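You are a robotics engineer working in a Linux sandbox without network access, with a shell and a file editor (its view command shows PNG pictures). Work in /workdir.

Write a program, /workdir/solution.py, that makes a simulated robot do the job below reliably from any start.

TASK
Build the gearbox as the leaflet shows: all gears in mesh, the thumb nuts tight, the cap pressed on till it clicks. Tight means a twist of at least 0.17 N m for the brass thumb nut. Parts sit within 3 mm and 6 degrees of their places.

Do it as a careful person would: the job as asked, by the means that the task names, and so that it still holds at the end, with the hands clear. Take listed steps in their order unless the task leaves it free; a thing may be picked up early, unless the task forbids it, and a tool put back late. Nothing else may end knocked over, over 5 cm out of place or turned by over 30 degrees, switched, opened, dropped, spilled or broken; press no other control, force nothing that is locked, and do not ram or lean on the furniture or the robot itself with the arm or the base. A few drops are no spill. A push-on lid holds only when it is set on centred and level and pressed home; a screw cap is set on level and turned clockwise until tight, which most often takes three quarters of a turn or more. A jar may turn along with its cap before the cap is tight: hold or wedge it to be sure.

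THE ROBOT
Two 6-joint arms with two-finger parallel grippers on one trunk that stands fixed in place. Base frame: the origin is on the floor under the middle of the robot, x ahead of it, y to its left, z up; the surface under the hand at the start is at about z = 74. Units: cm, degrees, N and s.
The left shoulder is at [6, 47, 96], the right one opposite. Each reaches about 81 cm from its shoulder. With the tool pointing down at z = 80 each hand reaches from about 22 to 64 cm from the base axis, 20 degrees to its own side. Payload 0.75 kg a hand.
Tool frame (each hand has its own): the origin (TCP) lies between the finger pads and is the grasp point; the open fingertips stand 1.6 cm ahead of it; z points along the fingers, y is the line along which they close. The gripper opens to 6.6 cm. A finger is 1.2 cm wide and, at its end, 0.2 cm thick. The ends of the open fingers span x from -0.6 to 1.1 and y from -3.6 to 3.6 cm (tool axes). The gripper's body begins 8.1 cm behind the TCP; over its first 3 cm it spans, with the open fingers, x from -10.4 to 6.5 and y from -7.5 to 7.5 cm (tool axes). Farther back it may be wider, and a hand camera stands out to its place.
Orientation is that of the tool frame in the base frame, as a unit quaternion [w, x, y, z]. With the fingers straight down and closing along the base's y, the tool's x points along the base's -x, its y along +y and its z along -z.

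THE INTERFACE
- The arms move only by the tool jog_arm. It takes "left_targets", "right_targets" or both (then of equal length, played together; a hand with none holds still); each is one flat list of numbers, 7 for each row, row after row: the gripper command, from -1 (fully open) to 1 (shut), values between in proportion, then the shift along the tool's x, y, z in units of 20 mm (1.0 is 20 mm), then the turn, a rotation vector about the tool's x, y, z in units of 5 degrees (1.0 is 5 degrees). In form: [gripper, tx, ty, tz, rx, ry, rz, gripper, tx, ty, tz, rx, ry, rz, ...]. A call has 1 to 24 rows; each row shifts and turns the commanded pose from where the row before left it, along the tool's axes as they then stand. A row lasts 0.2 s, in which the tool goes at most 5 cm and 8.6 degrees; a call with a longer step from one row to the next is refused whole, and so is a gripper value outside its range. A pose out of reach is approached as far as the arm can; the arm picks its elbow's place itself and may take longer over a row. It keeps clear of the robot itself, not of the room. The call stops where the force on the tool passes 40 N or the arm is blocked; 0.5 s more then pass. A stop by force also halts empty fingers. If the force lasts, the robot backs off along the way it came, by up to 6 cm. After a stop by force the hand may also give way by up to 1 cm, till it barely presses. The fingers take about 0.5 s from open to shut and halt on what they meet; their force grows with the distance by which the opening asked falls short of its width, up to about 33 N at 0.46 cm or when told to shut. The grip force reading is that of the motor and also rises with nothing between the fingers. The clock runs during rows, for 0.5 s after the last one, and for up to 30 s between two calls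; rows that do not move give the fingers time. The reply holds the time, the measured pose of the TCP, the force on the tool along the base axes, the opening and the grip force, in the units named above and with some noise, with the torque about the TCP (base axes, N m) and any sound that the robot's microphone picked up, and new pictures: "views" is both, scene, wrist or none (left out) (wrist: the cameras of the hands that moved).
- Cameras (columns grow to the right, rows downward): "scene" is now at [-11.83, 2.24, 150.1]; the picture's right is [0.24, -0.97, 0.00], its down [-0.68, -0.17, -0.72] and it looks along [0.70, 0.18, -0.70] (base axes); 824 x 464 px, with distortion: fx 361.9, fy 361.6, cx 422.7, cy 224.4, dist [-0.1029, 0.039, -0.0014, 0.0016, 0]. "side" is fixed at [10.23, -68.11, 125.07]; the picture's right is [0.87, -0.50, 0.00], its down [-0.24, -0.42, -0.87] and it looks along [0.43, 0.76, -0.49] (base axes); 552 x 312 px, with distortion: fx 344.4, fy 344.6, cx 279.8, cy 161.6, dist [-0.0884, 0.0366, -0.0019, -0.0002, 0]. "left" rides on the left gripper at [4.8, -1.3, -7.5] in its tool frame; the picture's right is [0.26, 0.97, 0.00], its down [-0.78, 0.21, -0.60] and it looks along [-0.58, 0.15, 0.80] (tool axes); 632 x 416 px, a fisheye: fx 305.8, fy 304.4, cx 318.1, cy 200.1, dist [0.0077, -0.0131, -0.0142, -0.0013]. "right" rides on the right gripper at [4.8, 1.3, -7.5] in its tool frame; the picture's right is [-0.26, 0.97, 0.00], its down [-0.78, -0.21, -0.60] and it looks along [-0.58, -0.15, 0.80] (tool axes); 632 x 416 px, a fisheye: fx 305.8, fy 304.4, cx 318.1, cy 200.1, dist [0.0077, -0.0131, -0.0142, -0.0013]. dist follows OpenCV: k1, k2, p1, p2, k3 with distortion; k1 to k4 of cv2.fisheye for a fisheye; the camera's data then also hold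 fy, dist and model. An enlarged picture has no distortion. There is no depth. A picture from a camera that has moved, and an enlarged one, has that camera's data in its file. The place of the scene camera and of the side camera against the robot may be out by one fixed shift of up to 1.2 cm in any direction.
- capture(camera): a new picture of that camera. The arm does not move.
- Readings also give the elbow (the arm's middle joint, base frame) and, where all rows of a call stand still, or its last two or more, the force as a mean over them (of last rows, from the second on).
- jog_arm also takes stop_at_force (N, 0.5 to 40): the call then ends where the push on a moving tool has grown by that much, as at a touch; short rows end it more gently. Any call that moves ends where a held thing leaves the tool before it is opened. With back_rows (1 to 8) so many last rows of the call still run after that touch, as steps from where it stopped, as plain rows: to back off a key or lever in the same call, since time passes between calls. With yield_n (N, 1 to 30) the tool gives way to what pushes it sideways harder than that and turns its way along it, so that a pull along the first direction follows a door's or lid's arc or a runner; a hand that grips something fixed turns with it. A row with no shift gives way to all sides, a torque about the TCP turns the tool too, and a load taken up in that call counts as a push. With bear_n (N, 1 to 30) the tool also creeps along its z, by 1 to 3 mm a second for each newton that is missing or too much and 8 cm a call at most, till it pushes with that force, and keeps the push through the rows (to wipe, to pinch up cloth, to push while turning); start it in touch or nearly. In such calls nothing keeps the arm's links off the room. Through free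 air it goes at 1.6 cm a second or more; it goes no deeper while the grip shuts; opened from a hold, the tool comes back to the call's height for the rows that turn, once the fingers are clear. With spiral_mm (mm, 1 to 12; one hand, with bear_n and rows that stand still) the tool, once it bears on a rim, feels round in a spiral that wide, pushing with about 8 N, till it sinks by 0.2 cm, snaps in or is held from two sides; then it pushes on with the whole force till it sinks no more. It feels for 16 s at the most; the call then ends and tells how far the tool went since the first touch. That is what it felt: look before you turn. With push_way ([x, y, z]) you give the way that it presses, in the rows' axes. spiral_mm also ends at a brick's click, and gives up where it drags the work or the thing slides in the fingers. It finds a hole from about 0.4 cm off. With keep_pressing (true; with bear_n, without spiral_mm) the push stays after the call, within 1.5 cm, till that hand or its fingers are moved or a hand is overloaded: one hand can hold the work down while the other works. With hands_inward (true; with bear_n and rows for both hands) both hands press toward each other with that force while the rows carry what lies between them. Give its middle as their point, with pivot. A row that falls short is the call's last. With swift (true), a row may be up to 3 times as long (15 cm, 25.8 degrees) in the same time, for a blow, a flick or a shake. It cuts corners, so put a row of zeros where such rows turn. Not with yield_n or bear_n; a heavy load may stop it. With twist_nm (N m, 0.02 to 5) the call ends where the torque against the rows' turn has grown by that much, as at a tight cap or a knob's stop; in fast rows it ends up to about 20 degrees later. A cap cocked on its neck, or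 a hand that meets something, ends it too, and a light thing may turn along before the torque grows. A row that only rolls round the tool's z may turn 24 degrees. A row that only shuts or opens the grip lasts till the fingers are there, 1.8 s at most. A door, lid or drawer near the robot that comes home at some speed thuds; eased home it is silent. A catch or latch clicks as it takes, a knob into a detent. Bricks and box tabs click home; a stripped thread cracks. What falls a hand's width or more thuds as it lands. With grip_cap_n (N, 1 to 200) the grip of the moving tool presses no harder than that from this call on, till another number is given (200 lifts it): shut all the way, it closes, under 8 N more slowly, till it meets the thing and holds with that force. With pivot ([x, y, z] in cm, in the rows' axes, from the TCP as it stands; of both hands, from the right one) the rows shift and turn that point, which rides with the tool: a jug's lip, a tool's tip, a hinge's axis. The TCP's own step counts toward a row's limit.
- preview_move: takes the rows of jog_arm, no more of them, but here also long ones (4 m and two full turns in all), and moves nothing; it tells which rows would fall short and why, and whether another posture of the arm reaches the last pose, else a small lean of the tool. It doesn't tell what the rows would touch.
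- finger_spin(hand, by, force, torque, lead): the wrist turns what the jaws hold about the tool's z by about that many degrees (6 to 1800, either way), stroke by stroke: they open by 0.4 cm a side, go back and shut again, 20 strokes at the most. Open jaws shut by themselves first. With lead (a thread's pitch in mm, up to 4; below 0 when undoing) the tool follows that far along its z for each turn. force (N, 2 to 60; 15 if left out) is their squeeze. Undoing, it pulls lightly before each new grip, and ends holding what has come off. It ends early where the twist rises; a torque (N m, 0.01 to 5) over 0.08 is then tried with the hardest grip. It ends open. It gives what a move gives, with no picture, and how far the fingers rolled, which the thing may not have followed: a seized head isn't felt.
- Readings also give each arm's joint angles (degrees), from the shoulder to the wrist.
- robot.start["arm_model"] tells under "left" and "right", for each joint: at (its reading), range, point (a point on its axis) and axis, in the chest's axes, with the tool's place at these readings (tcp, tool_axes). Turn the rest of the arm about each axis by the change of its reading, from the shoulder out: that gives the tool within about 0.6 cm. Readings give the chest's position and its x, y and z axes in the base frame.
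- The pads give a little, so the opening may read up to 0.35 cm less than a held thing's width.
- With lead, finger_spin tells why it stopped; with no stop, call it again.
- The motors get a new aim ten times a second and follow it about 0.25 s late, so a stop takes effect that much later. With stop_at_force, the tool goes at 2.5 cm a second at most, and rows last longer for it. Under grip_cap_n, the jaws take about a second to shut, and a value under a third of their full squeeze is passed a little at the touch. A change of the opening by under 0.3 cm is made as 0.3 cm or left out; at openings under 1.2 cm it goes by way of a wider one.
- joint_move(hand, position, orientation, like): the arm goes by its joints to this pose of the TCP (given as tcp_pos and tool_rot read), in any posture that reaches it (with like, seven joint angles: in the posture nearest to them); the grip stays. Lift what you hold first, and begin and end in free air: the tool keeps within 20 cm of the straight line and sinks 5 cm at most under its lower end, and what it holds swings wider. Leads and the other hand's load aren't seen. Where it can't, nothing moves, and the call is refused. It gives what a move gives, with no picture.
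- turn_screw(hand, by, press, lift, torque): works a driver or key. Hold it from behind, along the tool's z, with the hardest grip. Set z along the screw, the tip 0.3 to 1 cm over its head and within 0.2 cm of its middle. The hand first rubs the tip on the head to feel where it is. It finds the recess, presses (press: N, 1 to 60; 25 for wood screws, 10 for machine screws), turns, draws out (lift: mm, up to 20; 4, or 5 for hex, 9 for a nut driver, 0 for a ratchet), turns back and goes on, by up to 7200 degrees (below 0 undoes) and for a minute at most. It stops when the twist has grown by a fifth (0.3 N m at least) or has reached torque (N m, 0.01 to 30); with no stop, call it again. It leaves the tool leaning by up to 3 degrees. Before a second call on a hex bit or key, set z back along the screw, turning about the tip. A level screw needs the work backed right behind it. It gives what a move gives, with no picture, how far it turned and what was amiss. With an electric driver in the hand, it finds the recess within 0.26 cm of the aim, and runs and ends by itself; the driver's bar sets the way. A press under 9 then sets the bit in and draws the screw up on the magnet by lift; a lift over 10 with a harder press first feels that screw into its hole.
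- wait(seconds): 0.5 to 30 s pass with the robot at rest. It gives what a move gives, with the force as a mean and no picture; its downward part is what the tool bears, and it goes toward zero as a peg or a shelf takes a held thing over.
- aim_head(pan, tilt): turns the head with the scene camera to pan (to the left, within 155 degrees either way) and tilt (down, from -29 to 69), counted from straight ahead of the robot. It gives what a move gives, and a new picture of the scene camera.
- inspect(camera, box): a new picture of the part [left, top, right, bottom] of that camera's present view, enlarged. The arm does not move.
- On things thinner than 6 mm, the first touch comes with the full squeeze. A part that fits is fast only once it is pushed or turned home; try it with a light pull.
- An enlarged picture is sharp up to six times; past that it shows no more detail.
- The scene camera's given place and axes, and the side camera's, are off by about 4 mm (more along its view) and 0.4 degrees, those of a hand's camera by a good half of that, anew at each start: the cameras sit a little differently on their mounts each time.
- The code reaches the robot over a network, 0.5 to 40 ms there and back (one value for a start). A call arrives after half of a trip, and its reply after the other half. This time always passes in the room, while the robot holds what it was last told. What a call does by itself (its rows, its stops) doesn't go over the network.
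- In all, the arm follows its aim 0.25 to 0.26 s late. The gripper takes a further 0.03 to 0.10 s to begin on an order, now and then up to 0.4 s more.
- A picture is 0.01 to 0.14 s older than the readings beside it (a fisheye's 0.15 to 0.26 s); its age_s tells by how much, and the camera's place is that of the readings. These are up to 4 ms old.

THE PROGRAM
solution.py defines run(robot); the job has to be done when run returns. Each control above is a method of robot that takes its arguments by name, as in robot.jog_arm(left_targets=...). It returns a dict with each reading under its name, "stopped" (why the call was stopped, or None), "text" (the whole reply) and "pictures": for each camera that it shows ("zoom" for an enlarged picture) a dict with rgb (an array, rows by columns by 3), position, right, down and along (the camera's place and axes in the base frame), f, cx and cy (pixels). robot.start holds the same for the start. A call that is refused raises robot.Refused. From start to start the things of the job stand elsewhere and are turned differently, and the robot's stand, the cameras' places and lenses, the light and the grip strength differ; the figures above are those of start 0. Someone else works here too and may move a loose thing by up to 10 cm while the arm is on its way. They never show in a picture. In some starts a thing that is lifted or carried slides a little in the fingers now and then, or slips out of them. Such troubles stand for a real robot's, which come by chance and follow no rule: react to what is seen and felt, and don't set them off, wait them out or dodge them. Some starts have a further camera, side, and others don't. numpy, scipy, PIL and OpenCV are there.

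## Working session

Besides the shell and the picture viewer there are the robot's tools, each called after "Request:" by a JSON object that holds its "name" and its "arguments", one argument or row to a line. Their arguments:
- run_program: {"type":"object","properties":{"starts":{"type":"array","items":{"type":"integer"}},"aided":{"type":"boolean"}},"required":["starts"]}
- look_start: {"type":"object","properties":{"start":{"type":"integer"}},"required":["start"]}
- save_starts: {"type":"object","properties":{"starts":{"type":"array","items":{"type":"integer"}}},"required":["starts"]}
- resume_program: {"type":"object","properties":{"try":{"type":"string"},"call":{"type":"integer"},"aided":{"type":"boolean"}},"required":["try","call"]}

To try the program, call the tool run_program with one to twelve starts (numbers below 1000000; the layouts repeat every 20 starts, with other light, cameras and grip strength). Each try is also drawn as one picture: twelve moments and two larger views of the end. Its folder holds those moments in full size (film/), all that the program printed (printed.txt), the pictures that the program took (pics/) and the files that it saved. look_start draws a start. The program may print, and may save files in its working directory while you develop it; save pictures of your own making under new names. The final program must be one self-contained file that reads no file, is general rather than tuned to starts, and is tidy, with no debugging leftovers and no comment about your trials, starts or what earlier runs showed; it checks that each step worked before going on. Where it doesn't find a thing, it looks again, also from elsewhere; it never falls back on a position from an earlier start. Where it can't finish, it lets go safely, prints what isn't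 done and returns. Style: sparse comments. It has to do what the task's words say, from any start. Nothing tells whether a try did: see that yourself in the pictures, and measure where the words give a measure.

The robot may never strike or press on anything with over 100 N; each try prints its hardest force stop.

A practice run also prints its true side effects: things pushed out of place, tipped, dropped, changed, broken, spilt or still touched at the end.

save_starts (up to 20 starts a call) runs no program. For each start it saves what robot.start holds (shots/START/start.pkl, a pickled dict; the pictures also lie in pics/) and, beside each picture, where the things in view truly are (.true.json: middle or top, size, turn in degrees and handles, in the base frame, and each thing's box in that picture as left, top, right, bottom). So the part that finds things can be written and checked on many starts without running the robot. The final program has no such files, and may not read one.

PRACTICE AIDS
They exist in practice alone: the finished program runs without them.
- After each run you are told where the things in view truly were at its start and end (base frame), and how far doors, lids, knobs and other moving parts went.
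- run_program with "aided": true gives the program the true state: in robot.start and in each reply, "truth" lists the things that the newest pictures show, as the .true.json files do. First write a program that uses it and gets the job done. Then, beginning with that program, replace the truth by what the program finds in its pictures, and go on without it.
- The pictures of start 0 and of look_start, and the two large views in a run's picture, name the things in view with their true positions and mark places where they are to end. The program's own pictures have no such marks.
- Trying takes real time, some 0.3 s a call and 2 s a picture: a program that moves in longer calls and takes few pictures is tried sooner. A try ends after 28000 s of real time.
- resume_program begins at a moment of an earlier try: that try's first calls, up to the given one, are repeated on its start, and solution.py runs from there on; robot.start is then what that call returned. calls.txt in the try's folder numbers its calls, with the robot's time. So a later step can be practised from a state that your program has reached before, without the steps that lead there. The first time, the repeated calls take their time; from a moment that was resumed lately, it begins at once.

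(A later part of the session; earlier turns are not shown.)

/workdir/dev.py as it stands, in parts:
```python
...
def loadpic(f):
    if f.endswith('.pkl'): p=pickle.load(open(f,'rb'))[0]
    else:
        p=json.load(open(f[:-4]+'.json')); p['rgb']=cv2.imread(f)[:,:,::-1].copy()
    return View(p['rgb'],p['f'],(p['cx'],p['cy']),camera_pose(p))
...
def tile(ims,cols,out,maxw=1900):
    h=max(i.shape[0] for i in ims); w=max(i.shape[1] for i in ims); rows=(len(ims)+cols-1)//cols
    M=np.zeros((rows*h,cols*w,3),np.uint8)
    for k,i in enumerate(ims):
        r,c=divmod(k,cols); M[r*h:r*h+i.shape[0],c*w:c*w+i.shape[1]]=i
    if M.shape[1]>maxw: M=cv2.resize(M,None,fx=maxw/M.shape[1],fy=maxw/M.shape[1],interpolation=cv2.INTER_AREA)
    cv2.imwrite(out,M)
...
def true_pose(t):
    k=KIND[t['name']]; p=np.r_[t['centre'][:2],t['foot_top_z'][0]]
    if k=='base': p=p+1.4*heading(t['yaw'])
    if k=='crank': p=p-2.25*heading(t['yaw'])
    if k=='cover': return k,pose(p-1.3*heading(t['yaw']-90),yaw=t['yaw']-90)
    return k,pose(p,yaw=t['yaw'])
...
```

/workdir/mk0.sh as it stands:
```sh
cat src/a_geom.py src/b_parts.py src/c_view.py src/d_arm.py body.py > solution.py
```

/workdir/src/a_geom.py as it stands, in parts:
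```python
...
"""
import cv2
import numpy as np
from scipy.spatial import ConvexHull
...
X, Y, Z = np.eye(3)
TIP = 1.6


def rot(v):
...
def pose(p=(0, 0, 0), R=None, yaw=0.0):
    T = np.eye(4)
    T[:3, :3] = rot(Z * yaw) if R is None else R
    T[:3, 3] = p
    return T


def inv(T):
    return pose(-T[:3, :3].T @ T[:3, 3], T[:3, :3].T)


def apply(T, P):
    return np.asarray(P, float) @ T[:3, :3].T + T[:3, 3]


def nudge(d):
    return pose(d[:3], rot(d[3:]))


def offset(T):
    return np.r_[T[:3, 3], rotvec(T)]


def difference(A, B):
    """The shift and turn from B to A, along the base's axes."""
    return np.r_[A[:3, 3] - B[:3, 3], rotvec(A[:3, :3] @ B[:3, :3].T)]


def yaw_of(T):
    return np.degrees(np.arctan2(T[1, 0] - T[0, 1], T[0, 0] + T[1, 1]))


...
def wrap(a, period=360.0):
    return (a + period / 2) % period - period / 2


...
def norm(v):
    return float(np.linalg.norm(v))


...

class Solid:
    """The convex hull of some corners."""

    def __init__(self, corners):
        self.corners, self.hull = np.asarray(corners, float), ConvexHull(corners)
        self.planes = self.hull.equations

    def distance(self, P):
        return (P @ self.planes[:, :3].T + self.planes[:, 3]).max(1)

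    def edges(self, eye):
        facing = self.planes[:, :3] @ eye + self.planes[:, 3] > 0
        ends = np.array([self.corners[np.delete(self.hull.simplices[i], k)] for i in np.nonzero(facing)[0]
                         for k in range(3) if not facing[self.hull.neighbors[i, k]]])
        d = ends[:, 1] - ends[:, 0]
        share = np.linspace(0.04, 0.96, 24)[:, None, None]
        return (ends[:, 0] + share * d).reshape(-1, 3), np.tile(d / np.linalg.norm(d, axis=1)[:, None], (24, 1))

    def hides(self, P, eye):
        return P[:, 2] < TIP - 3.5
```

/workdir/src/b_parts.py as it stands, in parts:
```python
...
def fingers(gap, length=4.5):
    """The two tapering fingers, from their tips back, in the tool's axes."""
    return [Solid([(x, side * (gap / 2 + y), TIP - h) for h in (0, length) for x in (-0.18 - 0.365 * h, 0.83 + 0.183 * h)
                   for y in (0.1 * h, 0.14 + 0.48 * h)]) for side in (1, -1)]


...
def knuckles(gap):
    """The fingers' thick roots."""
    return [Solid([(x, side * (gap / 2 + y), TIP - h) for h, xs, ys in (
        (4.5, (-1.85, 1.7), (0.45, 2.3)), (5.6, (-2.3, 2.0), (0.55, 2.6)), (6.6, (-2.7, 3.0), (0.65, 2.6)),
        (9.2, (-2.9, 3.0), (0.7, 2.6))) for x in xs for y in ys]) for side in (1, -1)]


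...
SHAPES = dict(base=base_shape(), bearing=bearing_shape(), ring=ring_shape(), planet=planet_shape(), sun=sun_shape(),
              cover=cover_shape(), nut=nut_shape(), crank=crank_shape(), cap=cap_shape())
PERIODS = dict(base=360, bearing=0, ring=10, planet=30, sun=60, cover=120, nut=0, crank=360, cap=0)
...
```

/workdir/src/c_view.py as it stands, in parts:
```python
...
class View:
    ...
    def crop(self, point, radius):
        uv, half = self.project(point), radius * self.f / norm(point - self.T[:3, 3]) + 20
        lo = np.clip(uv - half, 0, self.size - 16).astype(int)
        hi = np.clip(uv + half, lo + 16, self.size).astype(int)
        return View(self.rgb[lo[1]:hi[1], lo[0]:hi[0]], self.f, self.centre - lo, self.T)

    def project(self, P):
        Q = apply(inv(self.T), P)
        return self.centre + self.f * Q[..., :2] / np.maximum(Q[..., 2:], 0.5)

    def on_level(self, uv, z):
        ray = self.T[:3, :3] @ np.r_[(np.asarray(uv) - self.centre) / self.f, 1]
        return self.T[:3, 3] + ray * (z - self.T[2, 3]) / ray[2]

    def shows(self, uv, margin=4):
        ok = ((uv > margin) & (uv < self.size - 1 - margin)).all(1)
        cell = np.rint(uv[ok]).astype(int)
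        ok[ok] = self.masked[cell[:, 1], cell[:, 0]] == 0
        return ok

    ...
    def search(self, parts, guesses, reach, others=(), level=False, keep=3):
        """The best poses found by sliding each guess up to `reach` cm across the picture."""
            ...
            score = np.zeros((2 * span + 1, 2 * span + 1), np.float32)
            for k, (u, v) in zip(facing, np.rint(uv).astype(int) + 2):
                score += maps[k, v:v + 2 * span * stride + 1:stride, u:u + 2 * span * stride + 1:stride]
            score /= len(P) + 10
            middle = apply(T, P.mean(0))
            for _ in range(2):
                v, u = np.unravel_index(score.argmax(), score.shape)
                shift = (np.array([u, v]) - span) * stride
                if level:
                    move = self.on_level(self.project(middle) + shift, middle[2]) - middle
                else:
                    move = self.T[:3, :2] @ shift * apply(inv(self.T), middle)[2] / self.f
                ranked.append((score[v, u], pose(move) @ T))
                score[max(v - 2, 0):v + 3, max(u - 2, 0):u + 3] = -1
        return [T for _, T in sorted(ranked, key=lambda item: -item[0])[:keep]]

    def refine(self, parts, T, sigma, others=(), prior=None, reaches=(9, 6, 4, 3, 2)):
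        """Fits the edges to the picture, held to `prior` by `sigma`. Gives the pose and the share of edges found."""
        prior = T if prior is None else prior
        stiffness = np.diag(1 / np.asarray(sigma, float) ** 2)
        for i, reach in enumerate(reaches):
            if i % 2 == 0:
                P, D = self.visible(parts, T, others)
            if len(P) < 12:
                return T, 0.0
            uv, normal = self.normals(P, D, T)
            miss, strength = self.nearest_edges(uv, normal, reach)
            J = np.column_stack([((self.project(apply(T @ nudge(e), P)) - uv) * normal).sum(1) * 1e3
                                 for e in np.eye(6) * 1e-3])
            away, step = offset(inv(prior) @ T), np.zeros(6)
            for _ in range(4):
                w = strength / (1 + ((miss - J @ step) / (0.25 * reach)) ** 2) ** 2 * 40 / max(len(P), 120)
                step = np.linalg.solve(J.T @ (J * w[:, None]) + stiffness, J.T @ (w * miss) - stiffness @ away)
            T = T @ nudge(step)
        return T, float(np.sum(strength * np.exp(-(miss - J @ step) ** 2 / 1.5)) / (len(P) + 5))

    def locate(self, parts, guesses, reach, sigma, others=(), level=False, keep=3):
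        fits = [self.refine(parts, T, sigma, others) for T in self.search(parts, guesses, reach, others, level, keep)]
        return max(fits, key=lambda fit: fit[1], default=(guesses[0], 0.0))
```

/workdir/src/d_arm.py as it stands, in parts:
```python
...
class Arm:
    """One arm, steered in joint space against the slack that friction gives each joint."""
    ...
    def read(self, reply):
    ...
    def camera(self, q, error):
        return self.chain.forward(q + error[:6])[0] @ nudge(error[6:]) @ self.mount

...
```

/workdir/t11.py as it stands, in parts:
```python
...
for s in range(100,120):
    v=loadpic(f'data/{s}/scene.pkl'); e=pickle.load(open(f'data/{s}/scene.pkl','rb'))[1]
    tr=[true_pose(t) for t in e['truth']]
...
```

View /workdir/v/nuts.png

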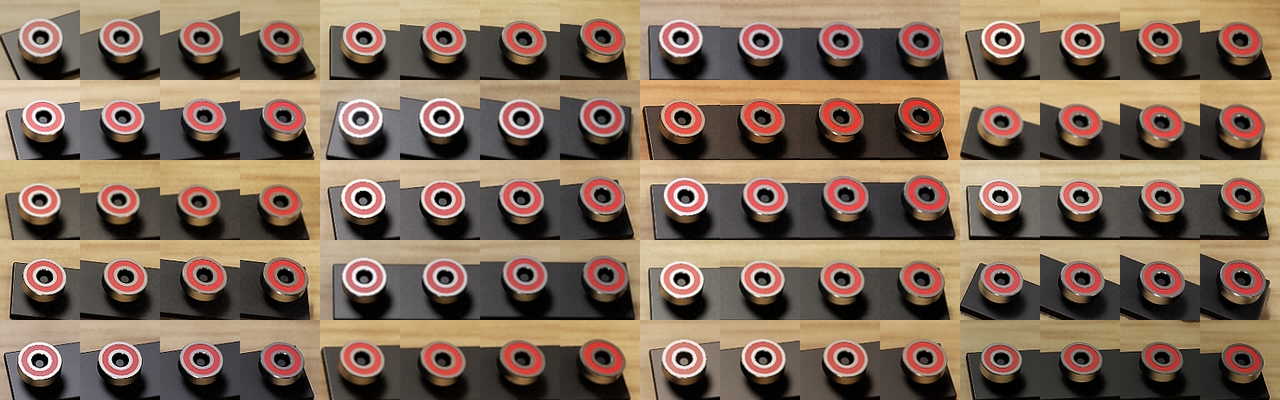

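```bash
cd /workdir; cat > src/e_table.py <<'E'


class Chart:
    """A picture of the table redrawn as seen from straight above."""
    CELL, CORNER, SIZE = 0.25, np.array([18.0, -60.0]), (230, 480)
    # hue and its tolerance, least and most saturation, least and most brightness against the table
    TINTS = dict(base=(0, 180, 0, 0.2, 0.3, 0.92), ring=(222, 22, 0.25, 1, 0.3, 9), cover=(0, 180, 0, 0.18, 1.0, 9),
                 sun=(44, 14, 0.62, 1, 0.3, 9), planet=(19, 12, 0.4, 1, 0.3, 9), crank=(0, 14, 0.25, 1, 0.5, 9),
                 bearing=(0, 16, 0.27, 1, 0.55, 9), cap=(130, 40, 0.2, 1, 0.3, 9), nut=(39, 16, 0.66, 1, 0.3, 9))

    def __init__(self, view, table):
        self.view, self.table = view, table
        self.cells = np.moveaxis(np.indices(self.SIZE), 0, -1) * self.CELL + self.CORNER
        self.smooth = cv2.GaussianBlur(view.rgb, (0, 0), 1.0)
        self.wood = np.median(self.colours(0)[60:160, 160:360].reshape(-1, 3), 0)

    def colours(self, height):
        uv = self.view.project(np.dstack([self.cells, np.full(self.SIZE, self.table + height)]))
        return cv2.remap(self.smooth, np.float32(uv), None, cv2.INTER_LINEAR)

    def tinted(self, height, hue, tolerance, pale, vivid, dark, bright):
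        balanced = np.float32(self.colours(height) / self.wood * (1, 0.89, 0.71))
        h, s, v = cv2.split(cv2.cvtColor(balanced, cv2.COLOR_RGB2HSV))
        return (np.abs(wrap(h - hue)) <= tolerance) & (s >= pale) & (s <= vivid) & (v > dark) & (v < bright)

    def candidates(self, kind, foot, taken):
        """Middles of the patches that have the part's colour and size, the likeliest first."""
        shape = SHAPES[kind]
        mask = np.float32(self.tinted(foot + min(shape.height, 1.2), *self.TINTS[kind]))
        n = int((1.3 * shape.radius + 1) / self.CELL)
        r = np.hypot(*np.indices((2 * n + 1, 2 * n + 1)) - n) / n
        score = cv2.GaussianBlur(cv2.filter2D(mask, -1, (1 - 2 * r ** 2) * (r < 1) / n ** 2), (0, 0), 1.5)
        peaks = (score == cv2.dilate(score, np.ones((n | 1, n | 1), np.uint8))) & (score > 0.02)
        for centre, radius in taken:
            peaks &= np.linalg.norm(self.cells - centre[:2], axis=2) > radius
        return [(np.r_[p, self.table + foot], s) for p, s in sorted(zip(self.cells[peaks], score[peaks]), key=lambda c: -c[1])]

    def find(self, kind, count, foot=0.0, taken=()):
        """Poses of upright parts of one kind, the surest first, outside the circles `taken`."""
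        shape, period, fits, found = SHAPES[kind], PERIODS[kind], [], []
        for p, s in self.candidates(kind, foot, taken)[:2 * count + 5]:
            guesses = [pose(p, yaw=a) @ pose(-shape.middle) for a in np.arange(0, max(period, 1), min(6, period / 4) or 1)]
            view = self.view.crop(p + Z * shape.height / 2, shape.radius + shape.height / 2 + 2.5)
            sigma = [1, 1, 1 if kind == 'base' else 0.01, 0.3, 0.3, 5 if period else 0.01]
            fits.append(view.locate([(shape, np.eye(4))], guesses, 2.2 if shape.radius > 2 else 1.2, sigma, level=True)+(s,))
        for T, support, s in sorted(fits, key=lambda fit: -fit[1]):
            if all(norm(T[:3, 3] - other[0][:3, 3]) > 1.5 for other in found):
                found.append((T, support, s))
        return found
E
cat > t10.py <<'E'
exec(open('dev.py').read())
N=dict(ring=1,cover=1,sun=1,crank=1,planet=3,bearing=4,cap=1,nut=3)
good={k:[] for k in N}; bad={k:[] for k in N}
for s in range(100,120):
    v=loadpic(f'data/{s}/scene.pkl'); e=pickle.load(open(f'data/{s}/scene.pkl','rb'))[1]
    tr=[true_pose(t) for t in e['truth']]
    f=Chart(v,74).find('base',1); T,sup,_=f[0]
    v.T=tr[0][1]@inv(T)@v.T
    c=Chart(v,74)
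    taken=[(tr[0][1][:3,3],7.5)]
    for k,n in N.items():
        f=c.find(k,n,1.2*(k=='bearing'),taken); ok=0
        for T,a,b in f:
            err=min(norm(T[:2,3]-W[:2,3]) for kk,W in tr if kk==k)
            (good if err<.6 else bad)[k].append((a,b,s,*T[:2,3])); ok+=err<.6
        if ok<n: print('missed',s,k)
        taken+=[(W[:3,3],min(SHAPES[k].radius,2)+.5) for kk,W in tr if kk==k]
for k in N:
    g,b=np.array(good[k]),np.array(bad[k]); print(k,'good min',g[:,:2].min(0),'bad top',b[np.argsort(-b[:,0])[:4]].round(2).tolist())
    if k=='nut': print(g[np.argsort(g[:,0])[:6]],g[np.argsort(g[:,1])[:6]])
E
python3 t10.py
```

```text
missed 101 planet
missed 114 nut
missed 117 bearing
ring good min [0.68 0.1 ] bad top [[0.26, 0.03, 117.0, 68.23, -32.14], [0.24, 0.04, 116.0, 69.06, -20.7], [0.24, 0.04, 103.0, 67.18, -20.21], [0.23, 0.02, 112.0, 69.27, -26.35]]
cover good min [0.77 0.16] bad top [[0.29, 0.23, 112.0, 67.05, -2.44], [0.28, 0.18, 110.0, 63.08, 23.31], [0.28, 0.17, 103.0, 63.31, 21.49], [0.28, 0.18, 115.0, 65.0, -9.37]]
sun good min [0.66 0.43] bad top [[0.43, 0.17, 105.0, 67.36, 1.08], [0.43, 0.14, 109.0, 66.89, 2.12], [0.41, 0.06, 112.0, 49.99, 9.15], [0.41, 0.22, 115.0, 38.46, -11.83]]
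crank good min [0.67 0.21] bad top [[0.51, 0.05, 109.0, 70.46, 0.47], [0.49, 0.07, 106.0, 66.21, -4.67], [0.48, 0.08, 112.0, 66.86, -0.03], [0.48, 0.06, 115.0, 66.76, -5.39]]
planet good min [0.58 0.38] bad top [[0.45, 0.28, 109.0, 67.08, 0.93], [0.41, 0.29, 105.0, 67.15, 1.26], [0.41, 0.23, 105.0, 65.02, -15.39], [0.37, 0.22, 105.0, 62.91, 15.59]]
bearing good min [0.61 0.09] bad top [[0.62, 0.31, 106.0, 66.69, -1.11], [0.59, 0.35, 112.0, 67.4, 3.56], [0.54, 0.15, 109.0, 68.95, 1.58], [0.51, 0.26, 109.0, 61.64, 14.66]]
cap good min [0.75 0.42] bad top [[0.58, 0.09, 118.0, 68.0, -21.62], [0.55, 0.13, 109.0, 64.87, -13.02], [0.55, 0.12, 105.0, 64.53, -15.99], [0.5, 0.03, 109.0, 69.98, 3.28]]
nut good min [0.46 0.19] bad top [[0.67, 0.28, 101.0, 53.42, 34.68], [0.65, 0.27, 111.0, 59.08, 40.03], [0.53, 0.2, 109.0, 68.24, 3.45], [0.49, 0.22, 109.0, 67.68, 0.86]]
[[  0.46   0.55 103.    36.67 -28.44]
 [  0.47   0.55 113.    44.63 -20.6 ]
 [  0.5    0.54 108.    40.42 -28.62]
 [  0.51   0.54 100.    32.64 -27.43]
 [  0.52   0.55 109.    42.21 -23.34]
 [  0.52   0.52 107.    60.5  -33.21]] [[  0.71   0.19 110.    30.14  -4.92]
 [  0.72   0.2  115.    31.08  -8.04]
 [  0.71   0.21 105.    34.02  10.46]
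 [  0.7    0.23 105.    28.91   8.92]
 [  0.7    0.23 113.    36.58  -1.72]
 [  0.72   0.24 115.    35.2   -2.89]]
```

```bash
cd /workdir; cat > t11.py <<'E'
exec(open('dev.py').read())
ims=[]
for s in (100,104,105,106,109,113,116,119):
    v=loadpic(f'data/{s}/scene.pkl')
    c=Chart(v,74)
    m=c.tinted(0,38,13,0.13,0.62,0.5,1.25)
    im=c.colours(0)[:,:,::-1].copy(); im[m]=im[m]*.4+np.array([0,150,0])
    ims.append(im[::-1,::-1])
tile(ims,4,'v/wood.png',1920)
E
python3 t11.py
```

```text
(no output)
```

View /workdir/v/wood.png

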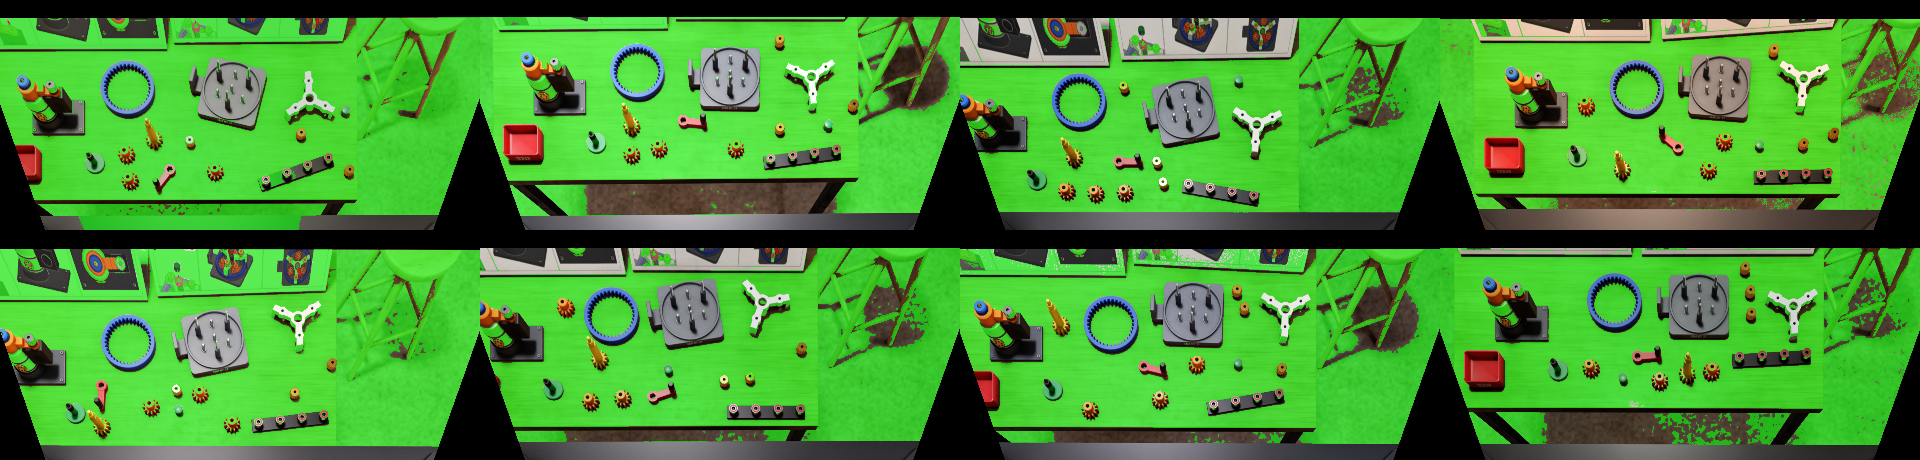

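```bash
cd /workdir; python3 - <<'E'
s=open('src/e_table.py').read()
s=s.replace('''reshape(-1, 3), 0)

''','''reshape(-1, 3), 0)
        bare = cv2.morphologyEx(np.uint8(self.tinted(0, 38, 13, 0.11, 0.62, 0.5, 1.25)), cv2.MORPH_OPEN, np.ones((5, 5)))
        labels = cv2.connectedComponents(bare, connectivity=4)[1]
        self.bare = labels == np.bincount(labels[60:160, 160:360].ravel(), minlength=2)[1:].argmax() + 1

''',1)
s=s.replace('''        for centre, radius in taken:
''','''        self.around = cv2.filter2D(np.float32(self.bare), -1, (r > 0.75) * (r < 1.0) / np.sum((r > 0.75) * (r < 1.0)))
        peaks &= self.around > 0.05
        for centre, radius in taken:
''')
s=s.replace("(np.r_[p, self.table + foot], s) for p, s in sorted(zip(self.cells[peaks], score[peaks])","(np.r_[p, self.table + foot], (s,a)) for p, s,a in sorted(zip(self.cells[peaks], score[peaks],self.around[peaks])")
open('src/e_table.py','w').write(s)
s=open('t10.py').read()
s=s.replace("append((a,b,s,","append((a,*b,s,").replace("g[:,:2].min(0)","g[:,:3].min(0)").replace("if ok<n: print('missed',s,k)","if ok<n: print('missed',s,k,[np.r_[T[:2,3],a,b] for T,a,b in f[:5]],[W[:2,3] for kk,W in tr if kk==k])").replace("    if k=='nut'","    if 0")
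open('t10.py','w').write(s)
E
python3 t10.py
```

```text
missed 101 planet [array([37.55, -7.3 ,  0.67,  0.46,  0.91]), array([30.2 , -6.44,  0.66,  0.43,  0.95]), array([53.45, 40.95,  0.23,  0.43,  0.37]), array([ 65.95, -50.11,   0.23,   0.44,   0.46]), array([ 24.96, -15.14,   0.13,   0.45,   0.09])] [array([31.8,  1.3]), array([30.3, -6.3]), array([37.6, -7.2])]
missed 114 nut [array([59.62, -9.52,  0.63,  0.56,  0.79]), array([ 40.64, -22.14,   0.6 ,   0.55,   0.75]), array([53.35, 53.19,  0.34,  0.27,  0.41]), array([ 64.81, -43.08,   0.33,   0.36,   0.18]), array([52.9 , 48.92,  0.3 ,  0.32,  0.15])] [array([30.2, -3.6]), array([59.6, -9.5]), array([ 40.6, -22.1])]
ring good min [0.68 0.1  0.82] bad top [[0.26, 0.03, 0.33, 117.0, 68.23, -32.14], [0.24, 0.04, 0.38, 116.0, 69.06, -20.7], [0.24, 0.04, 0.23, 103.0, 67.18, -20.21], [0.23, 0.02, 0.39, 112.0, 69.27, -26.35]]
cover good min [0.77 0.16 0.85] bad top [[0.29, 0.23, 0.23, 112.0, 67.05, -2.44], [0.28, 0.18, 0.31, 110.0, 63.08, 23.31], [0.28, 0.17, 0.24, 103.0, 63.31, 21.49], [0.28, 0.18, 0.17, 115.0, 65.0, -9.37]]
sun good min [0.66 0.43 0.83] bad top [[0.44, 0.11, 0.17, 109.0, 66.65, 1.04], [0.44, 0.06, 0.37, 109.0, 65.07, -14.68], [0.41, 0.06, 1.0, 112.0, 49.99, 9.15], [0.41, 0.22, 1.0, 115.0, 38.46, -11.83]]
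crank good min [0.67 0.21 0.85] bad top [[0.51, 0.05, 0.08, 109.0, 70.46, 0.47], [0.49, 0.07, 0.31, 106.0, 66.21, -4.67], [0.48, 0.08, 0.29, 112.0, 66.86, -0.03], [0.48, 0.06, 0.33, 115.0, 66.76, -5.39]]
planet good min [0.58 0.38 0.77] bad top [[0.45, 0.28, 0.36, 109.0, 67.08, 0.93], [0.43, 0.24, 0.21, 109.0, 65.14, -14.64], [0.37, 0.22, 0.17, 105.0, 62.91, 15.59], [0.35, 0.25, 0.23, 111.0, 58.31, 39.61]]
bearing good min [0.61 0.09 0.12] bad top [[0.62, 0.31, 0.06, 106.0, 66.69, -1.11], [0.51, 0.26, 0.63, 109.0, 61.64, 14.66], [0.46, 0.2, 0.62, 100.0, 67.35, 10.24], [0.46, 0.31, 0.09, 105.0, 62.14, 13.76]]
cap good min [0.75 0.42 0.82] bad top [[0.41, 0.41, 0.72, 109.0, 63.82, 16.08], [0.36, 0.41, 0.47, 108.0, 40.64, 34.34], [0.35, 0.32, 0.45, 108.0, 39.49, 36.71], [0.35, 0.33, 0.47, 104.0, 39.22, 31.55]]
nut good min [0.46 0.19 0.72] bad top [[0.65, 0.27, 0.07, 111.0, 59.08, 40.03], [0.6, 0.26, 0.08, 100.0, 53.69, 45.97], [0.47, 0.04, 0.43, 102.0, 52.24, 44.77], [0.47, 0.08, 0.37, 109.0, 64.61, -13.45]]
```

```bash
cd /workdir; python3 - <<'E'
s=open('src/e_table.py').read()
a=s.index("        bare = cv2.morph"); b=s.index("    def colours")
s=s[:a]+'''        dark = np.uint8(self.tinted(0, 0, 180, 0, 1, 0.01, 0.45))
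        dark = cv2.dilate(dark - opened(dark, 8, 8), np.ones((3, 1), np.uint8))
        self.leaflet = np.logical_or.accumulate(opened(dark, 1, 61) * (self.cells[..., 0] > 48) > 0)
        bare = self.tinted(0, 38, 13, 0.11, 0.62, 0.5, 1.25) | self.tinted(0, 0, 180, 0, 0.2, 0.93, 1.25)
        labels = cv2.connectedComponents(opened(bare & ~self.leaflet, 5, 5), connectivity=4)[1]
        self.bare = labels == np.bincount(labels[60:160, 160:360].ravel(), minlength=2)[1:].argmax() + 1

'''+s[b:]
s=s.replace("class Chart:",'''def opened(mask, rows, columns):
    return cv2.morphologyEx(np.uint8(mask), cv2.MORPH_OPEN, np.ones((rows, columns), np.uint8))


class Chart:''')
s=s.replace("peaks &= self.around > 0.05","peaks &= (self.around > (0.03 if foot else 0.4)) & ~self.leaflet")
open('src/e_table.py','w').write(s)
E
cat > t11.py <<'E'
exec(open('dev.py').read())
ims=[]
for s in range(100,120):
    v=loadpic(f'data/{s}/scene.pkl')
    c=Chart(v,74)
    m=c.bare
    im=c.colours(0)[:,:,::-1].copy(); im[m]=im[m]*.4+np.array([0,150,0]); im[c.leaflet]=im[c.leaflet]*.4+np.array([150,0,0])
    ims.append(im[::-1,::-1])
tile(ims,5,'v/wood.png',1900)
E
python3 t11.py; python3 t10.py
```

```text
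ring good min [0.68 0.1  0.83] bad top [[0.21, 0.09, 0.47, 109.0, 46.34, 57.14], [0.19, 0.12, 0.46, 105.0, 47.49, 59.04], [0.18, 0.08, 0.68, 110.0, 55.48, 54.56], [0.18, 0.08, 0.71, 112.0, 56.68, 49.06]]
cover good min [0.77 0.16 0.85] bad top [[0.28, 0.16, 0.43, 106.0, 66.19, -23.65], [0.24, 0.17, 0.46, 118.0, 63.35, 18.79], [0.23, 0.03, 0.64, 107.0, 51.39, 29.44], [0.21, 0.02, 0.52, 113.0, 32.68, -8.36]]
sun good min [0.66 0.43 0.83] bad top [[0.43, 0.08, 1.0, 106.0, 38.62, -10.91], [0.42, 0.03, 1.0, 112.0, 32.26, 18.74], [0.41, 0.06, 1.0, 112.0, 49.99, 9.15], [0.41, 0.22, 1.0, 115.0, 38.46, -11.83]]
crank good min [0.67 0.21 0.85] bad top [[0.49, 0.07, 0.42, 106.0, 66.21, -4.67], [0.44, 0.03, 0.48, 113.0, 36.99, 55.07], [0.44, 0.09, 0.4, 118.0, 64.98, 4.85], [0.39, 0.06, 0.83, 101.0, 34.04, -16.55]]
planet good min [0.58 0.38 0.77] bad top [[0.27, 0.43, 0.83, 112.0, 66.31, -47.0], [0.26, 0.37, 0.87, 110.0, 66.1, -43.7], [0.26, 0.36, 0.88, 102.0, 65.38, -43.65], [0.26, 0.46, 0.82, 107.0, 65.54, -50.97]]
bearing good min [0.61 0.09 0.12] bad top [[0.62, 0.31, 0.06, 106.0, 66.69, -1.11], [0.48, 0.35, 0.27, 118.0, 65.43, 8.25], [0.42, 0.13, 0.62, 113.0, 35.69, 53.44], [0.4, 0.05, 0.05, 116.0, 51.43, 46.12]]
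cap good min [0.75 0.42 0.82] bad top [[0.36, 0.41, 0.47, 108.0, 40.64, 34.34], [0.35, 0.32, 0.45, 108.0, 39.49, 36.71], [0.35, 0.33, 0.47, 104.0, 39.22, 31.55], [0.35, 0.43, 0.46, 116.0, 35.6, 34.36]]
nut good min [0.46 0.19 0.72] bad top [[0.47, 0.04, 0.43, 102.0, 52.24, 44.77], [0.46, 0.07, 0.4, 109.0, 46.09, 50.28], [0.46, 0.04, 0.42, 113.0, 51.87, 50.34], [0.46, 0.17, 0.79, 111.0, 70.42, -43.33]]
```

View /workdir/v/wood.png

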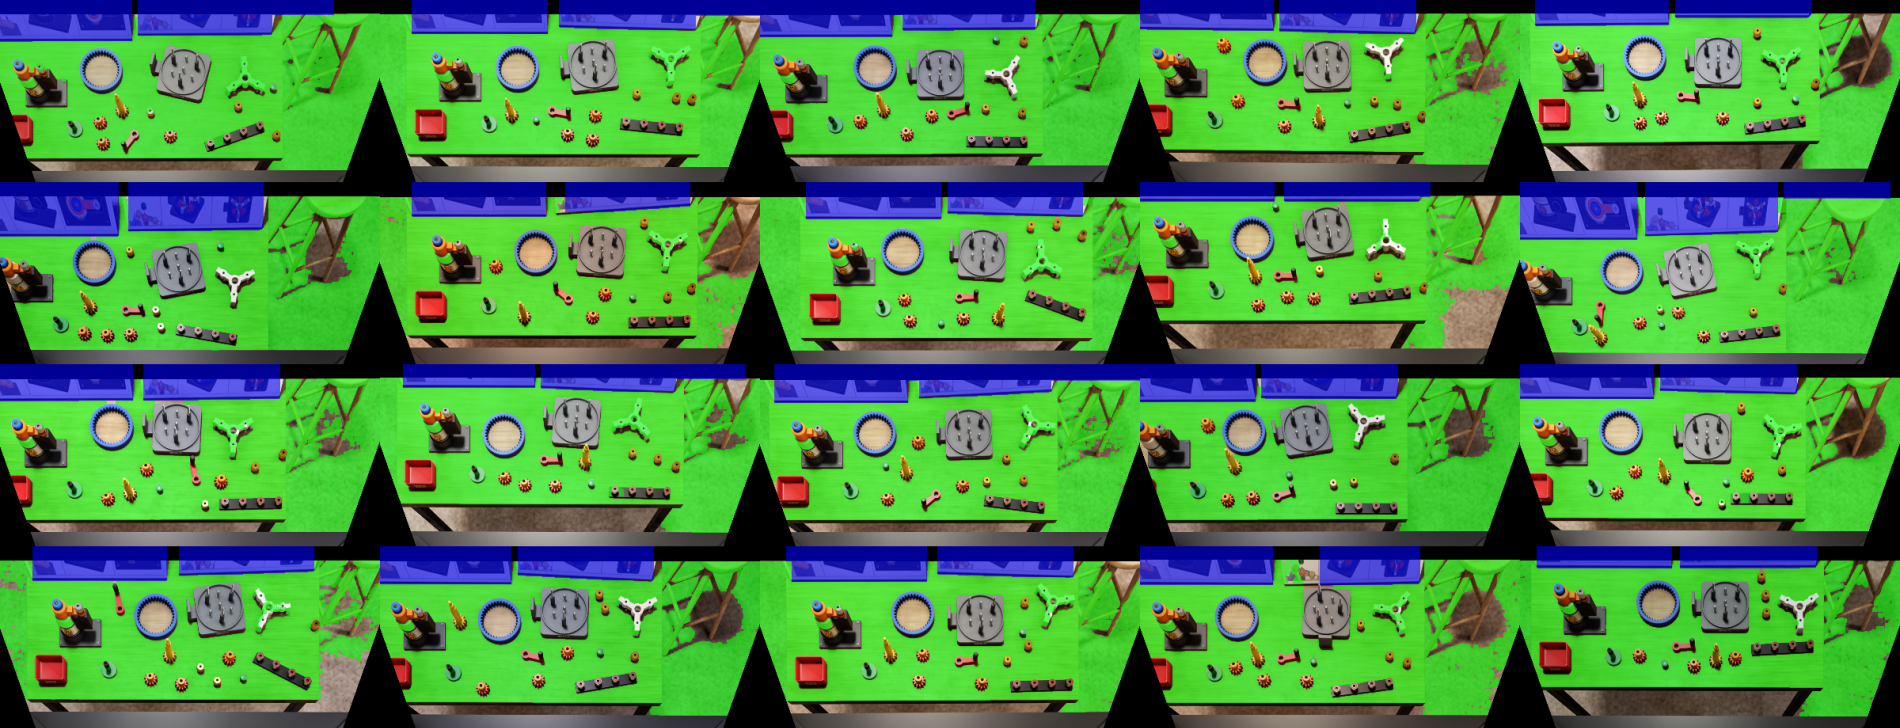

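```bash
cd /workdir; python3 - <<'E'
s=open('src/e_table.py').read()
s=s.replace("np.ones((3, 1), np.uint8))","np.ones((5, 1), np.uint8))").replace("opened(dark, 1, 61)","opened(dark, 1, 45)")
a=s.index("        self.around =")
s=s[:a]+'''        rim = (r > 0.75) & (r < 1)
        peaks &= (cv2.filter2D(np.float32(self.bare), -1, rim / rim.sum()) > (0.08 if foot else 0.4)) & ~self.leaflet
        for centre, radius in taken:
            peaks &= np.linalg.norm(self.cells - centre[:2], axis=2) > radius
        ranked = sorted(zip(self.cells[peaks], score[peaks]), key=lambda peak: -peak[1])
        return [(np.r_[p, self.table + foot], s) for p, s in ranked]

    def find(self, kind, count, foot=0.0, taken=()):
        """Poses of up to `count` upright parts of one kind, outside the circles `taken`."""
        shape, period, fits, found = SHAPES[kind], PERIODS[kind], [], []
        for p, tint in self.candidates(kind, foot, taken)[:2 * count + 5]:
            guesses = [pose(p, yaw=a) @ pose(-shape.middle) for a in np.arange(0, max(period, 1), min(6, period / 4) or 1)]
            view = self.view.crop(p + Z * shape.height / 2, shape.radius + shape.height / 2 + 2.5)
            sigma = [1, 1, 1 if kind == 'base' else 0.01, 0.3, 0.3, 5 if period else 0.01]
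            fit = view.locate(alone(kind), guesses, 2.2 if shape.radius > 2 else 1.2, sigma, level=True)
            fits.append((fit.support + 0.3 * min(tint, 0.5), fit.T))
        for quality, T in sorted(fits, key=lambda fit: -fit[0]):
            if quality > 0.55 and all(norm(T[:3, 3] - other[:3, 3]) > 1.5 for other in found):
                found.append(T)
        return found[:count]
'''
open('src/e_table.py','w').write(s)
s=open('src/b_parts.py').read()
s+='''

def alone(kind):
    return [(SHAPES[kind], np.eye(4))]
'''
open('src/b_parts.py','w').write(s)
s=open('src/a_geom.py').read()
s=s.replace("import cv2\n","from collections import namedtuple\n\nimport cv2\n").replace("TIP = 1.6\n","TIP = 1.6\nFit = namedtuple('Fit', 'T support information')\n").replace("\n\n\n\nclass Solid","\n\n\nclass Solid")
open('src/a_geom.py','w').write(s)
s=open('src/c_view.py').read()
s=s.replace("return T, 0.0\n","return Fit(T, 0.0, np.zeros((6, 6)))\n")
s=s.replace("return T, float(np.sum(strength * np.exp(-(miss - J @ step) ** 2 / 1.5)) / (len(P) + 5))","return Fit(T, np.sum(strength * np.exp(-(miss - J @ step) ** 2 / 1.5)) / (len(P) + 5), J.T @ (J * w[:, None]))")
s=s.replace("Gives the pose and the share of edges found.","The support is the share of edges found.")
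s=s.replace("key=lambda fit: fit[1], default=(guesses[0], 0.0))","key=lambda fit: fit.support, default=Fit(guesses[0], 0.0, np.zeros((6, 6))))")
s=s.replace('''                if level:
                    move = self.on_level(self.project(middle) + shift, middle[2]) - middle
                else:
                    move = self.T[:3, :2] @ shift * apply(inv(self.T), middle)[2] / self.f
                ranked.append((score[v, u], pose(move) @ T))
''','''                if level:
                    move = pose(self.on_level(self.project(middle) + shift, middle[2]) - middle)
                else:
                    move = self.T @ nudge(np.degrees([0, 0, 0, -shift[1], shift[0], 0]) / self.f) @ inv(self.T)
                ranked.append((score[v, u], move @ T))
''')
s=s.replace('''    def shows(self''','''    def cover(self, solids, T, margin):
        """Leaves out what lies behind these solids."""
        for solid in solids:
            outline = cv2.convexHull(np.int32(self.project(apply(T, solid.corners)).clip(-9000, 9000)))
            cv2.fillPoly(self.masked, [outline], 1)
            cv2.polylines(self.masked, [outline], True, 1, int(2 * margin * self.f / 10) + 1)

    def shows(self''')
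open('src/c_view.py','w').write(s)
E
cat > src/f_rig.py <<'E'


class Rig:
    """A Kalman filter over both arms' joint and camera errors and the pose of the gearbox base."""
    SPREAD = np.array([1.5, 1.0, 1.0, 3.5, 1.5, 4.0, 0.25, 0.25, 0.25, 0.3, 0.3, 0.3])

    def __init__(self, arms, base):
        self.arms = arms
        self.state = np.r_[np.zeros(24), base[:3, 3], yaw_of(base)]
        self.covariance = np.diag(np.r_[self.SPREAD, self.SPREAD, 1, 1, 1, 1] ** 2)
        self.random = np.random.default_rng(0)

    def errors(self, arm, state):
        return state[12 * self.arms.index(arm):][:12]

    @property
    def base(self):
        return pose(self.state[24:27], yaw=self.state[27])

    def loosen(self, shift, turn):
        self.covariance[24:, 24:] += np.diag([shift, shift, 0, turn]) ** 2

    def update(self, predict, measured, information):
        noise = np.linalg.inv(information + 1e-3 * np.eye(6)) + np.diag(np.repeat([0.02, 0.06], 3) ** 2)
        x, back = self.state, inv(measured)
        for _ in range(4):
            miss = offset(back @ predict(x))
            H = np.column_stack([(offset(back @ predict(x + e)) - miss) * 100 for e in np.eye(28) / 100])
            gain = self.covariance @ H.T @ np.linalg.inv(H @ self.covariance @ H.T + noise)
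            x = self.state - gain @ (miss + H @ (self.state - x))
        self.state, self.covariance = x, self.covariance - gain @ H @ self.covariance
        self.covariance = (self.covariance + self.covariance.T) / 2
        for arm in self.arms:
            arm.error = self.errors(arm, x)

    def see_base(self, arm, view, parts, others=()):
        """Finds the base with `parts` on it in a hand camera's picture and learns from it."""
        def predict(x):
            return inv(arm.camera(arm.q, self.errors(arm, x))) @ pose(x[24:27], yaw=x[27])

        expected = view.T @ predict(self.state)
        guesses = [view.T @ predict(x) for x in self.random.multivariate_normal(self.state, self.covariance, 200)]
        shift, turn = np.std([offset(inv(expected) @ T) for T in guesses], 0).reshape(2, 3).max(1)
        guesses = [expected] + guesses[:int(6 * turn ** 2)]
        sigma = np.repeat([0.3 + shift, 1 + turn], 3)
        reaches = (14, 12, 9, 9, 6, 4, 3, 2) if turn > 1 else (9, 6, 4, 3, 2)
        fits = [view.refine(parts, T, sigma, others, reaches=reaches)
                for T in view.search(parts, guesses, min(0.6 + 2 * shift, 4), others, keep=8 if turn > 1 else 2)]
        fit = max(fits, key=lambda fit: fit.support, default=None)
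        if fit is None or fit.support < 0.45:
            return None
        self.update(predict, inv(view.T) @ fit.T, fit.information)
        self.fit=fit
        view.T = arm.camera(arm.q, arm.error)
        return fit.support

    def see_fingers(self, arm, view):
        parts = [(finger, np.eye(4)) for finger in fingers(arm.gap)]
        view.masked[:] = 0
        fit = view.locate(parts, [arm.tool], 0.8, np.repeat([0.3, 0.5], 3))
        self.fit=fit
        if fit.support > 0.4:
            self.update(lambda x: inv(nudge(self.errors(arm, x)[6:]) @ arm.mount), inv(view.T) @ fit.T, fit.information)
        return fit.support
E
cat > t12.py <<'E'
exec(open('dev.py').read())
class FR:
    def __init__(s,st): s.start=st
for s in [int(a) for a in sys.argv[1:]] or range(100,120):
    v=loadpic(f'data/{s}/scene.pkl'); e=pickle.load(open(f'data/{s}/scene.pkl','rb'))[1]
    tr=[true_pose(t) for t in e['truth']]; r=FR(e['start'])
    arms=[Arm(r,'left'),Arm(r,'right')]
    rig=Rig(arms,Chart(v,74).find('base',1)[0]); t0=time.time(); line=f'{s}'
    for A in arms:
        for k in range(4):
            f=f'data/{s}/{A.side}{k}.pkl'; w=loadpic(f); ex=pickle.load(open(f,'rb'))[1]
            A.q,A.gap=ex['q'],ex['gap']; w.T=A.camera(A.q,A.error); w.cover(fingers(A.gap)+knuckles(A.gap),A.tool,.3)
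            sup=rig.see_base(A,w,alone('base'))
            line+=' %.2f'%(sup or 0)
            if k==3:
                d=offset(inv(rig.base)@rig.fit.T); line+=' (%.2f %.2f)'%(norm(d[:3]),norm(d[3:]))
        m=A.error[6:9].copy()
        f=f'data/{s}/{A.side}0.pkl'; w=loadpic(f); ex=pickle.load(open(f,'rb'))[1]
        A.q,A.gap=ex['q'],ex['gap']; w.T=A.camera(A.q,A.error)
        line+=' f%.2f '%rig.see_fingers(A,w)+str(A.error[6:9]-m)+' |'
    print(line,difference(rig.base,tr[0][1])[[0,1,2,5]],'%.0fs'%(time.time()-t0))
    if len(sys.argv)>1: print(rig.state,np.sqrt(np.diag(rig.covariance)),sep='\n')
E
python3 t12.py 100 101; python3 t12.py
```

```text
100 0.71 0.76 0.69 0.72 (0.10 0.08) f0.91 [-0.04  0.02 -0.01] | 0.69 0.73 0.75 0.71 (0.04 0.21) f0.88 [ 0.03 -0.03  0.08] | [0.13 0.06 0.07 0.16] 5s
[   1.5     0.28   -0.43   -3.99   -0.66   -6.1    -0.23   -0.23   -0.04    0.02   -0.01    0.04    0.67    0.26   -0.07   -1.83   -0.85   -2.96   -0.04    0.03    0.      0.32    0.01    0.42
   52.29    1.5    74.07 -103.84]
[0.11 0.3  0.36 0.07 0.18 0.2  0.02 0.02 0.03 0.1  0.11 0.12 0.1  0.31 0.4  0.08 0.2  0.18 0.02 0.02 0.03 0.1  0.11 0.11 0.1  0.11 0.19 0.17]
100 0.71 0.76 0.69 0.72 (0.10 0.08) f0.91 [-0.04  0.02 -0.01] | 0.69 0.73 0.75 0.71 (0.04 0.21) f0.88 [ 0.03 -0.03  0.08] | [0.13 0.06 0.07 0.16] 5sTraceback (most recent call last):
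  File "/workdir/t12.py", line 8, in <module>
    rig=Rig(arms,Chart(v,74).find('base',1)[0]); t0=time.time(); line=f'{s}'
                 ~~~~~~~~~~~~~~~~~~~~~~~~~~^^^
IndexError: list index out of range
Traceback (most recent call last):
  File "/workdir/t12.py", line 8, in <module>
    rig=Rig(arms,Chart(v,74).find('base',1)[0]); t0=time.time(); line=f'{s}'
                 ~~~~~~~~~~~~~~~~~~~~~~~~~~^^^
IndexError: list index out of range
```

```bash
cd /workdir; python3 - <<'E'
s=open('src/e_table.py').read()
a=s.index("        dark = np.uint8"); b=s.index("        bare = self")
s=s[:a]+'''        dark = np.uint8(self.tinted(0, 0, 180, 0, 1, 0.01, 0.45))
        lines = opened(cv2.dilate(dark - opened(dark, 8, 8), np.ones((4, 1), np.uint8)), 1, 81) * (self.cells[..., 0] > 48)
        self.leaflet = cv2.dilate(np.maximum.accumulate(lines), np.ones((1, 121), np.uint8)) > 0
'''+s[b:]
open('src/e_table.py','w').write(s)
E
python3 t11.py; python3 t12.py
```

```text
100 0.71 0.76 0.69 0.72 (0.10 0.08) f0.91 [-0.04  0.02 -0.01] | 0.69 0.73 0.75 0.71 (0.04 0.21) f0.88 [ 0.03 -0.03  0.08] | [0.13 0.06 0.07 0.16] 5s
101 0.73 0.73 0.73 0.74 (0.11 0.12) f0.92 [-0.08  0.    0.09] | 0.78 0.74 0.79 0.73 (0.08 0.15) f0.76 [-0.02  0.02 -0.19] | [ 0.86 -0.28  0.12 -0.55] 5s
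102 0.69 0.78 0.71 0.70 (0.09 0.18) f0.92 [-0.05 -0.01 -0.09] | 0.75 0.73 0.76 0.72 (0.11 0.36) f0.91 [-0.01 -0.02  0.  ] | [-0.29  0.3   0.04  0.45] 5s
103 0.73 0.78 0.72 0.72 (0.24 0.37) f0.91 [-0.01 -0.   -0.06] | 0.74 0.74 0.76 0.71 (0.09 0.06) f0.86 [-0.03 -0.01  0.01] | [ 0.22 -0.04  0.06 -0.06] 5s
104 0.68 0.62 0.67 0.66 (0.14 0.28) f0.91 [-0.05 -0.01  0.18] | 0.70 0.72 0.75 0.69 (0.06 0.08) f0.85 [-0.09 -0.03 -0.01] | [ 0.44  0.54 -0.13  0.29] 5s
105 0.70 0.76 0.75 0.73 (0.13 0.36) f0.92 [-0.03  0.   -0.01] | 0.74 0.75 0.80 0.74 (0.05 0.15) f0.91 [-0.01  0.01  0.02] | [-0.3   0.03 -0.08  0.35] 5s
106 0.67 0.68 0.70 0.68 (0.10 0.15) f0.84 [-0.03 -0.02 -0.11] | 0.76 0.77 0.79 0.73 (0.03 0.11) f0.89 [-0.02  0.02 -0.05] | [-0.38 -0.17  0.11 -0.59] 5s
107 0.73 0.73 0.76 0.76 (0.09 0.15) f0.93 [-0.05  0.   -0.  ] | 0.74 0.74 0.78 0.76 (0.07 0.06) f0.83 [-0.03  0.    0.05] | [0.44 0.33 0.03 0.82] 5s
108 0.73 0.77 0.75 0.75 (0.24 0.22) f0.91 [-0.06 -0.01 -0.03] | 0.71 0.71 0.75 0.71 (0.15 0.21) f0.90 [ 0.03 -0.02  0.05] | [-0.32 -0.31 -0.09 -0.2 ] 4s
109 0.67 0.71 0.70 0.67 (0.21 0.10) f0.85 [-0.06 -0.    0.03] | 0.00 0.78 0.79 0.76 (0.06 0.23) f0.81 [-0.03 -0.04 -0.02] | [0.36 0.11 0.09 0.22] 7s
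110 0.67 0.74 0.71 0.69 (0.13 0.30) f0.77 [-0.01 -0.02  0.12] | 0.75 0.68 0.76 0.74 (0.02 0.10) f0.87 [-0.05  0.02  0.02] | [ 0.3  -0.23  0.03 -0.72] 5s
111 0.69 0.73 0.74 0.72 (0.06 0.16) f0.93 [-0.05  0.   -0.07] | 0.75 0.74 0.76 0.75 (0.07 0.08) f0.89 [-0.05 -0.02 -0.03] | [-0.29  0.18  0.14  0.09] 5s
112 0.69 0.70 0.71 0.69 (0.15 0.22) f0.90 [ 0.01  0.02 -0.01] | 0.75 0.73 0.76 0.75 (0.08 0.12) f0.75 [-0.07  0.01 -0.08] | [ 0.77  0.31 -0.07 -0.2 ] 5s
113 0.00 0.80 0.72 0.71 (0.03 0.16) f0.91 [-0.02 -0.02 -0.01] | 0.73 0.70 0.75 0.72 (0.10 0.30) f0.86 [ 0.1  -0.07  0.09] | [-0.01  0.52  0.01  0.04] 6s
114 0.73 0.80 0.74 0.72 (0.09 0.15) f0.91 [-0.01 -0.04 -0.03] | 0.76 0.77 0.77 0.74 (0.06 0.07) f0.85 [ 0.   -0.04 -0.02] | [0.16 0.48 0.   0.39] 5s
115 0.72 0.70 0.73 0.75 (0.25 0.06) f0.91 [-0.03 -0.01  0.06] | 0.79 0.73 0.81 0.75 (0.05 0.21) f0.80 [-0.01  0.05  0.01] | [-0.12 -0.37 -0.08 -0.61] 5s
116 0.67 0.75 0.68 0.69 (0.12 0.32) f0.89 [-0.05 -0.02  0.06] | 0.72 0.70 0.75 0.69 (0.05 0.13) f0.87 [ 0.02 -0.03  0.07] | [0.05 0.18 0.02 0.27] 5s
117 0.67 0.69 0.72 0.70 (0.22 0.23) f0.90 [ 0.04 -0.   -0.03] | 0.76 0.77 0.81 0.77 (0.02 0.14) f0.90 [-0.01  0.02  0.04] | [-0.28 -0.21  0.13 -0.34] 5s
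118 0.69 0.76 0.73 0.72 (0.18 0.43) f0.85 [-0.03 -0.01  0.  ] | 0.71 0.77 0.77 0.76 (0.12 0.30) f0.83 [ 0.01 -0.03 -0.04] | [-0.49  0.14 -0.09  0.12] 5s
119 0.73 0.75 0.76 0.73 (0.06 0.32) f0.93 [ 0.02  0.02 -0.12] | 0.72 0.73 0.75 0.71 (0.02 0.09) f0.89 [0.   0.03 0.01] | [-0.35  0.31  0.21  0.39] 5s
```

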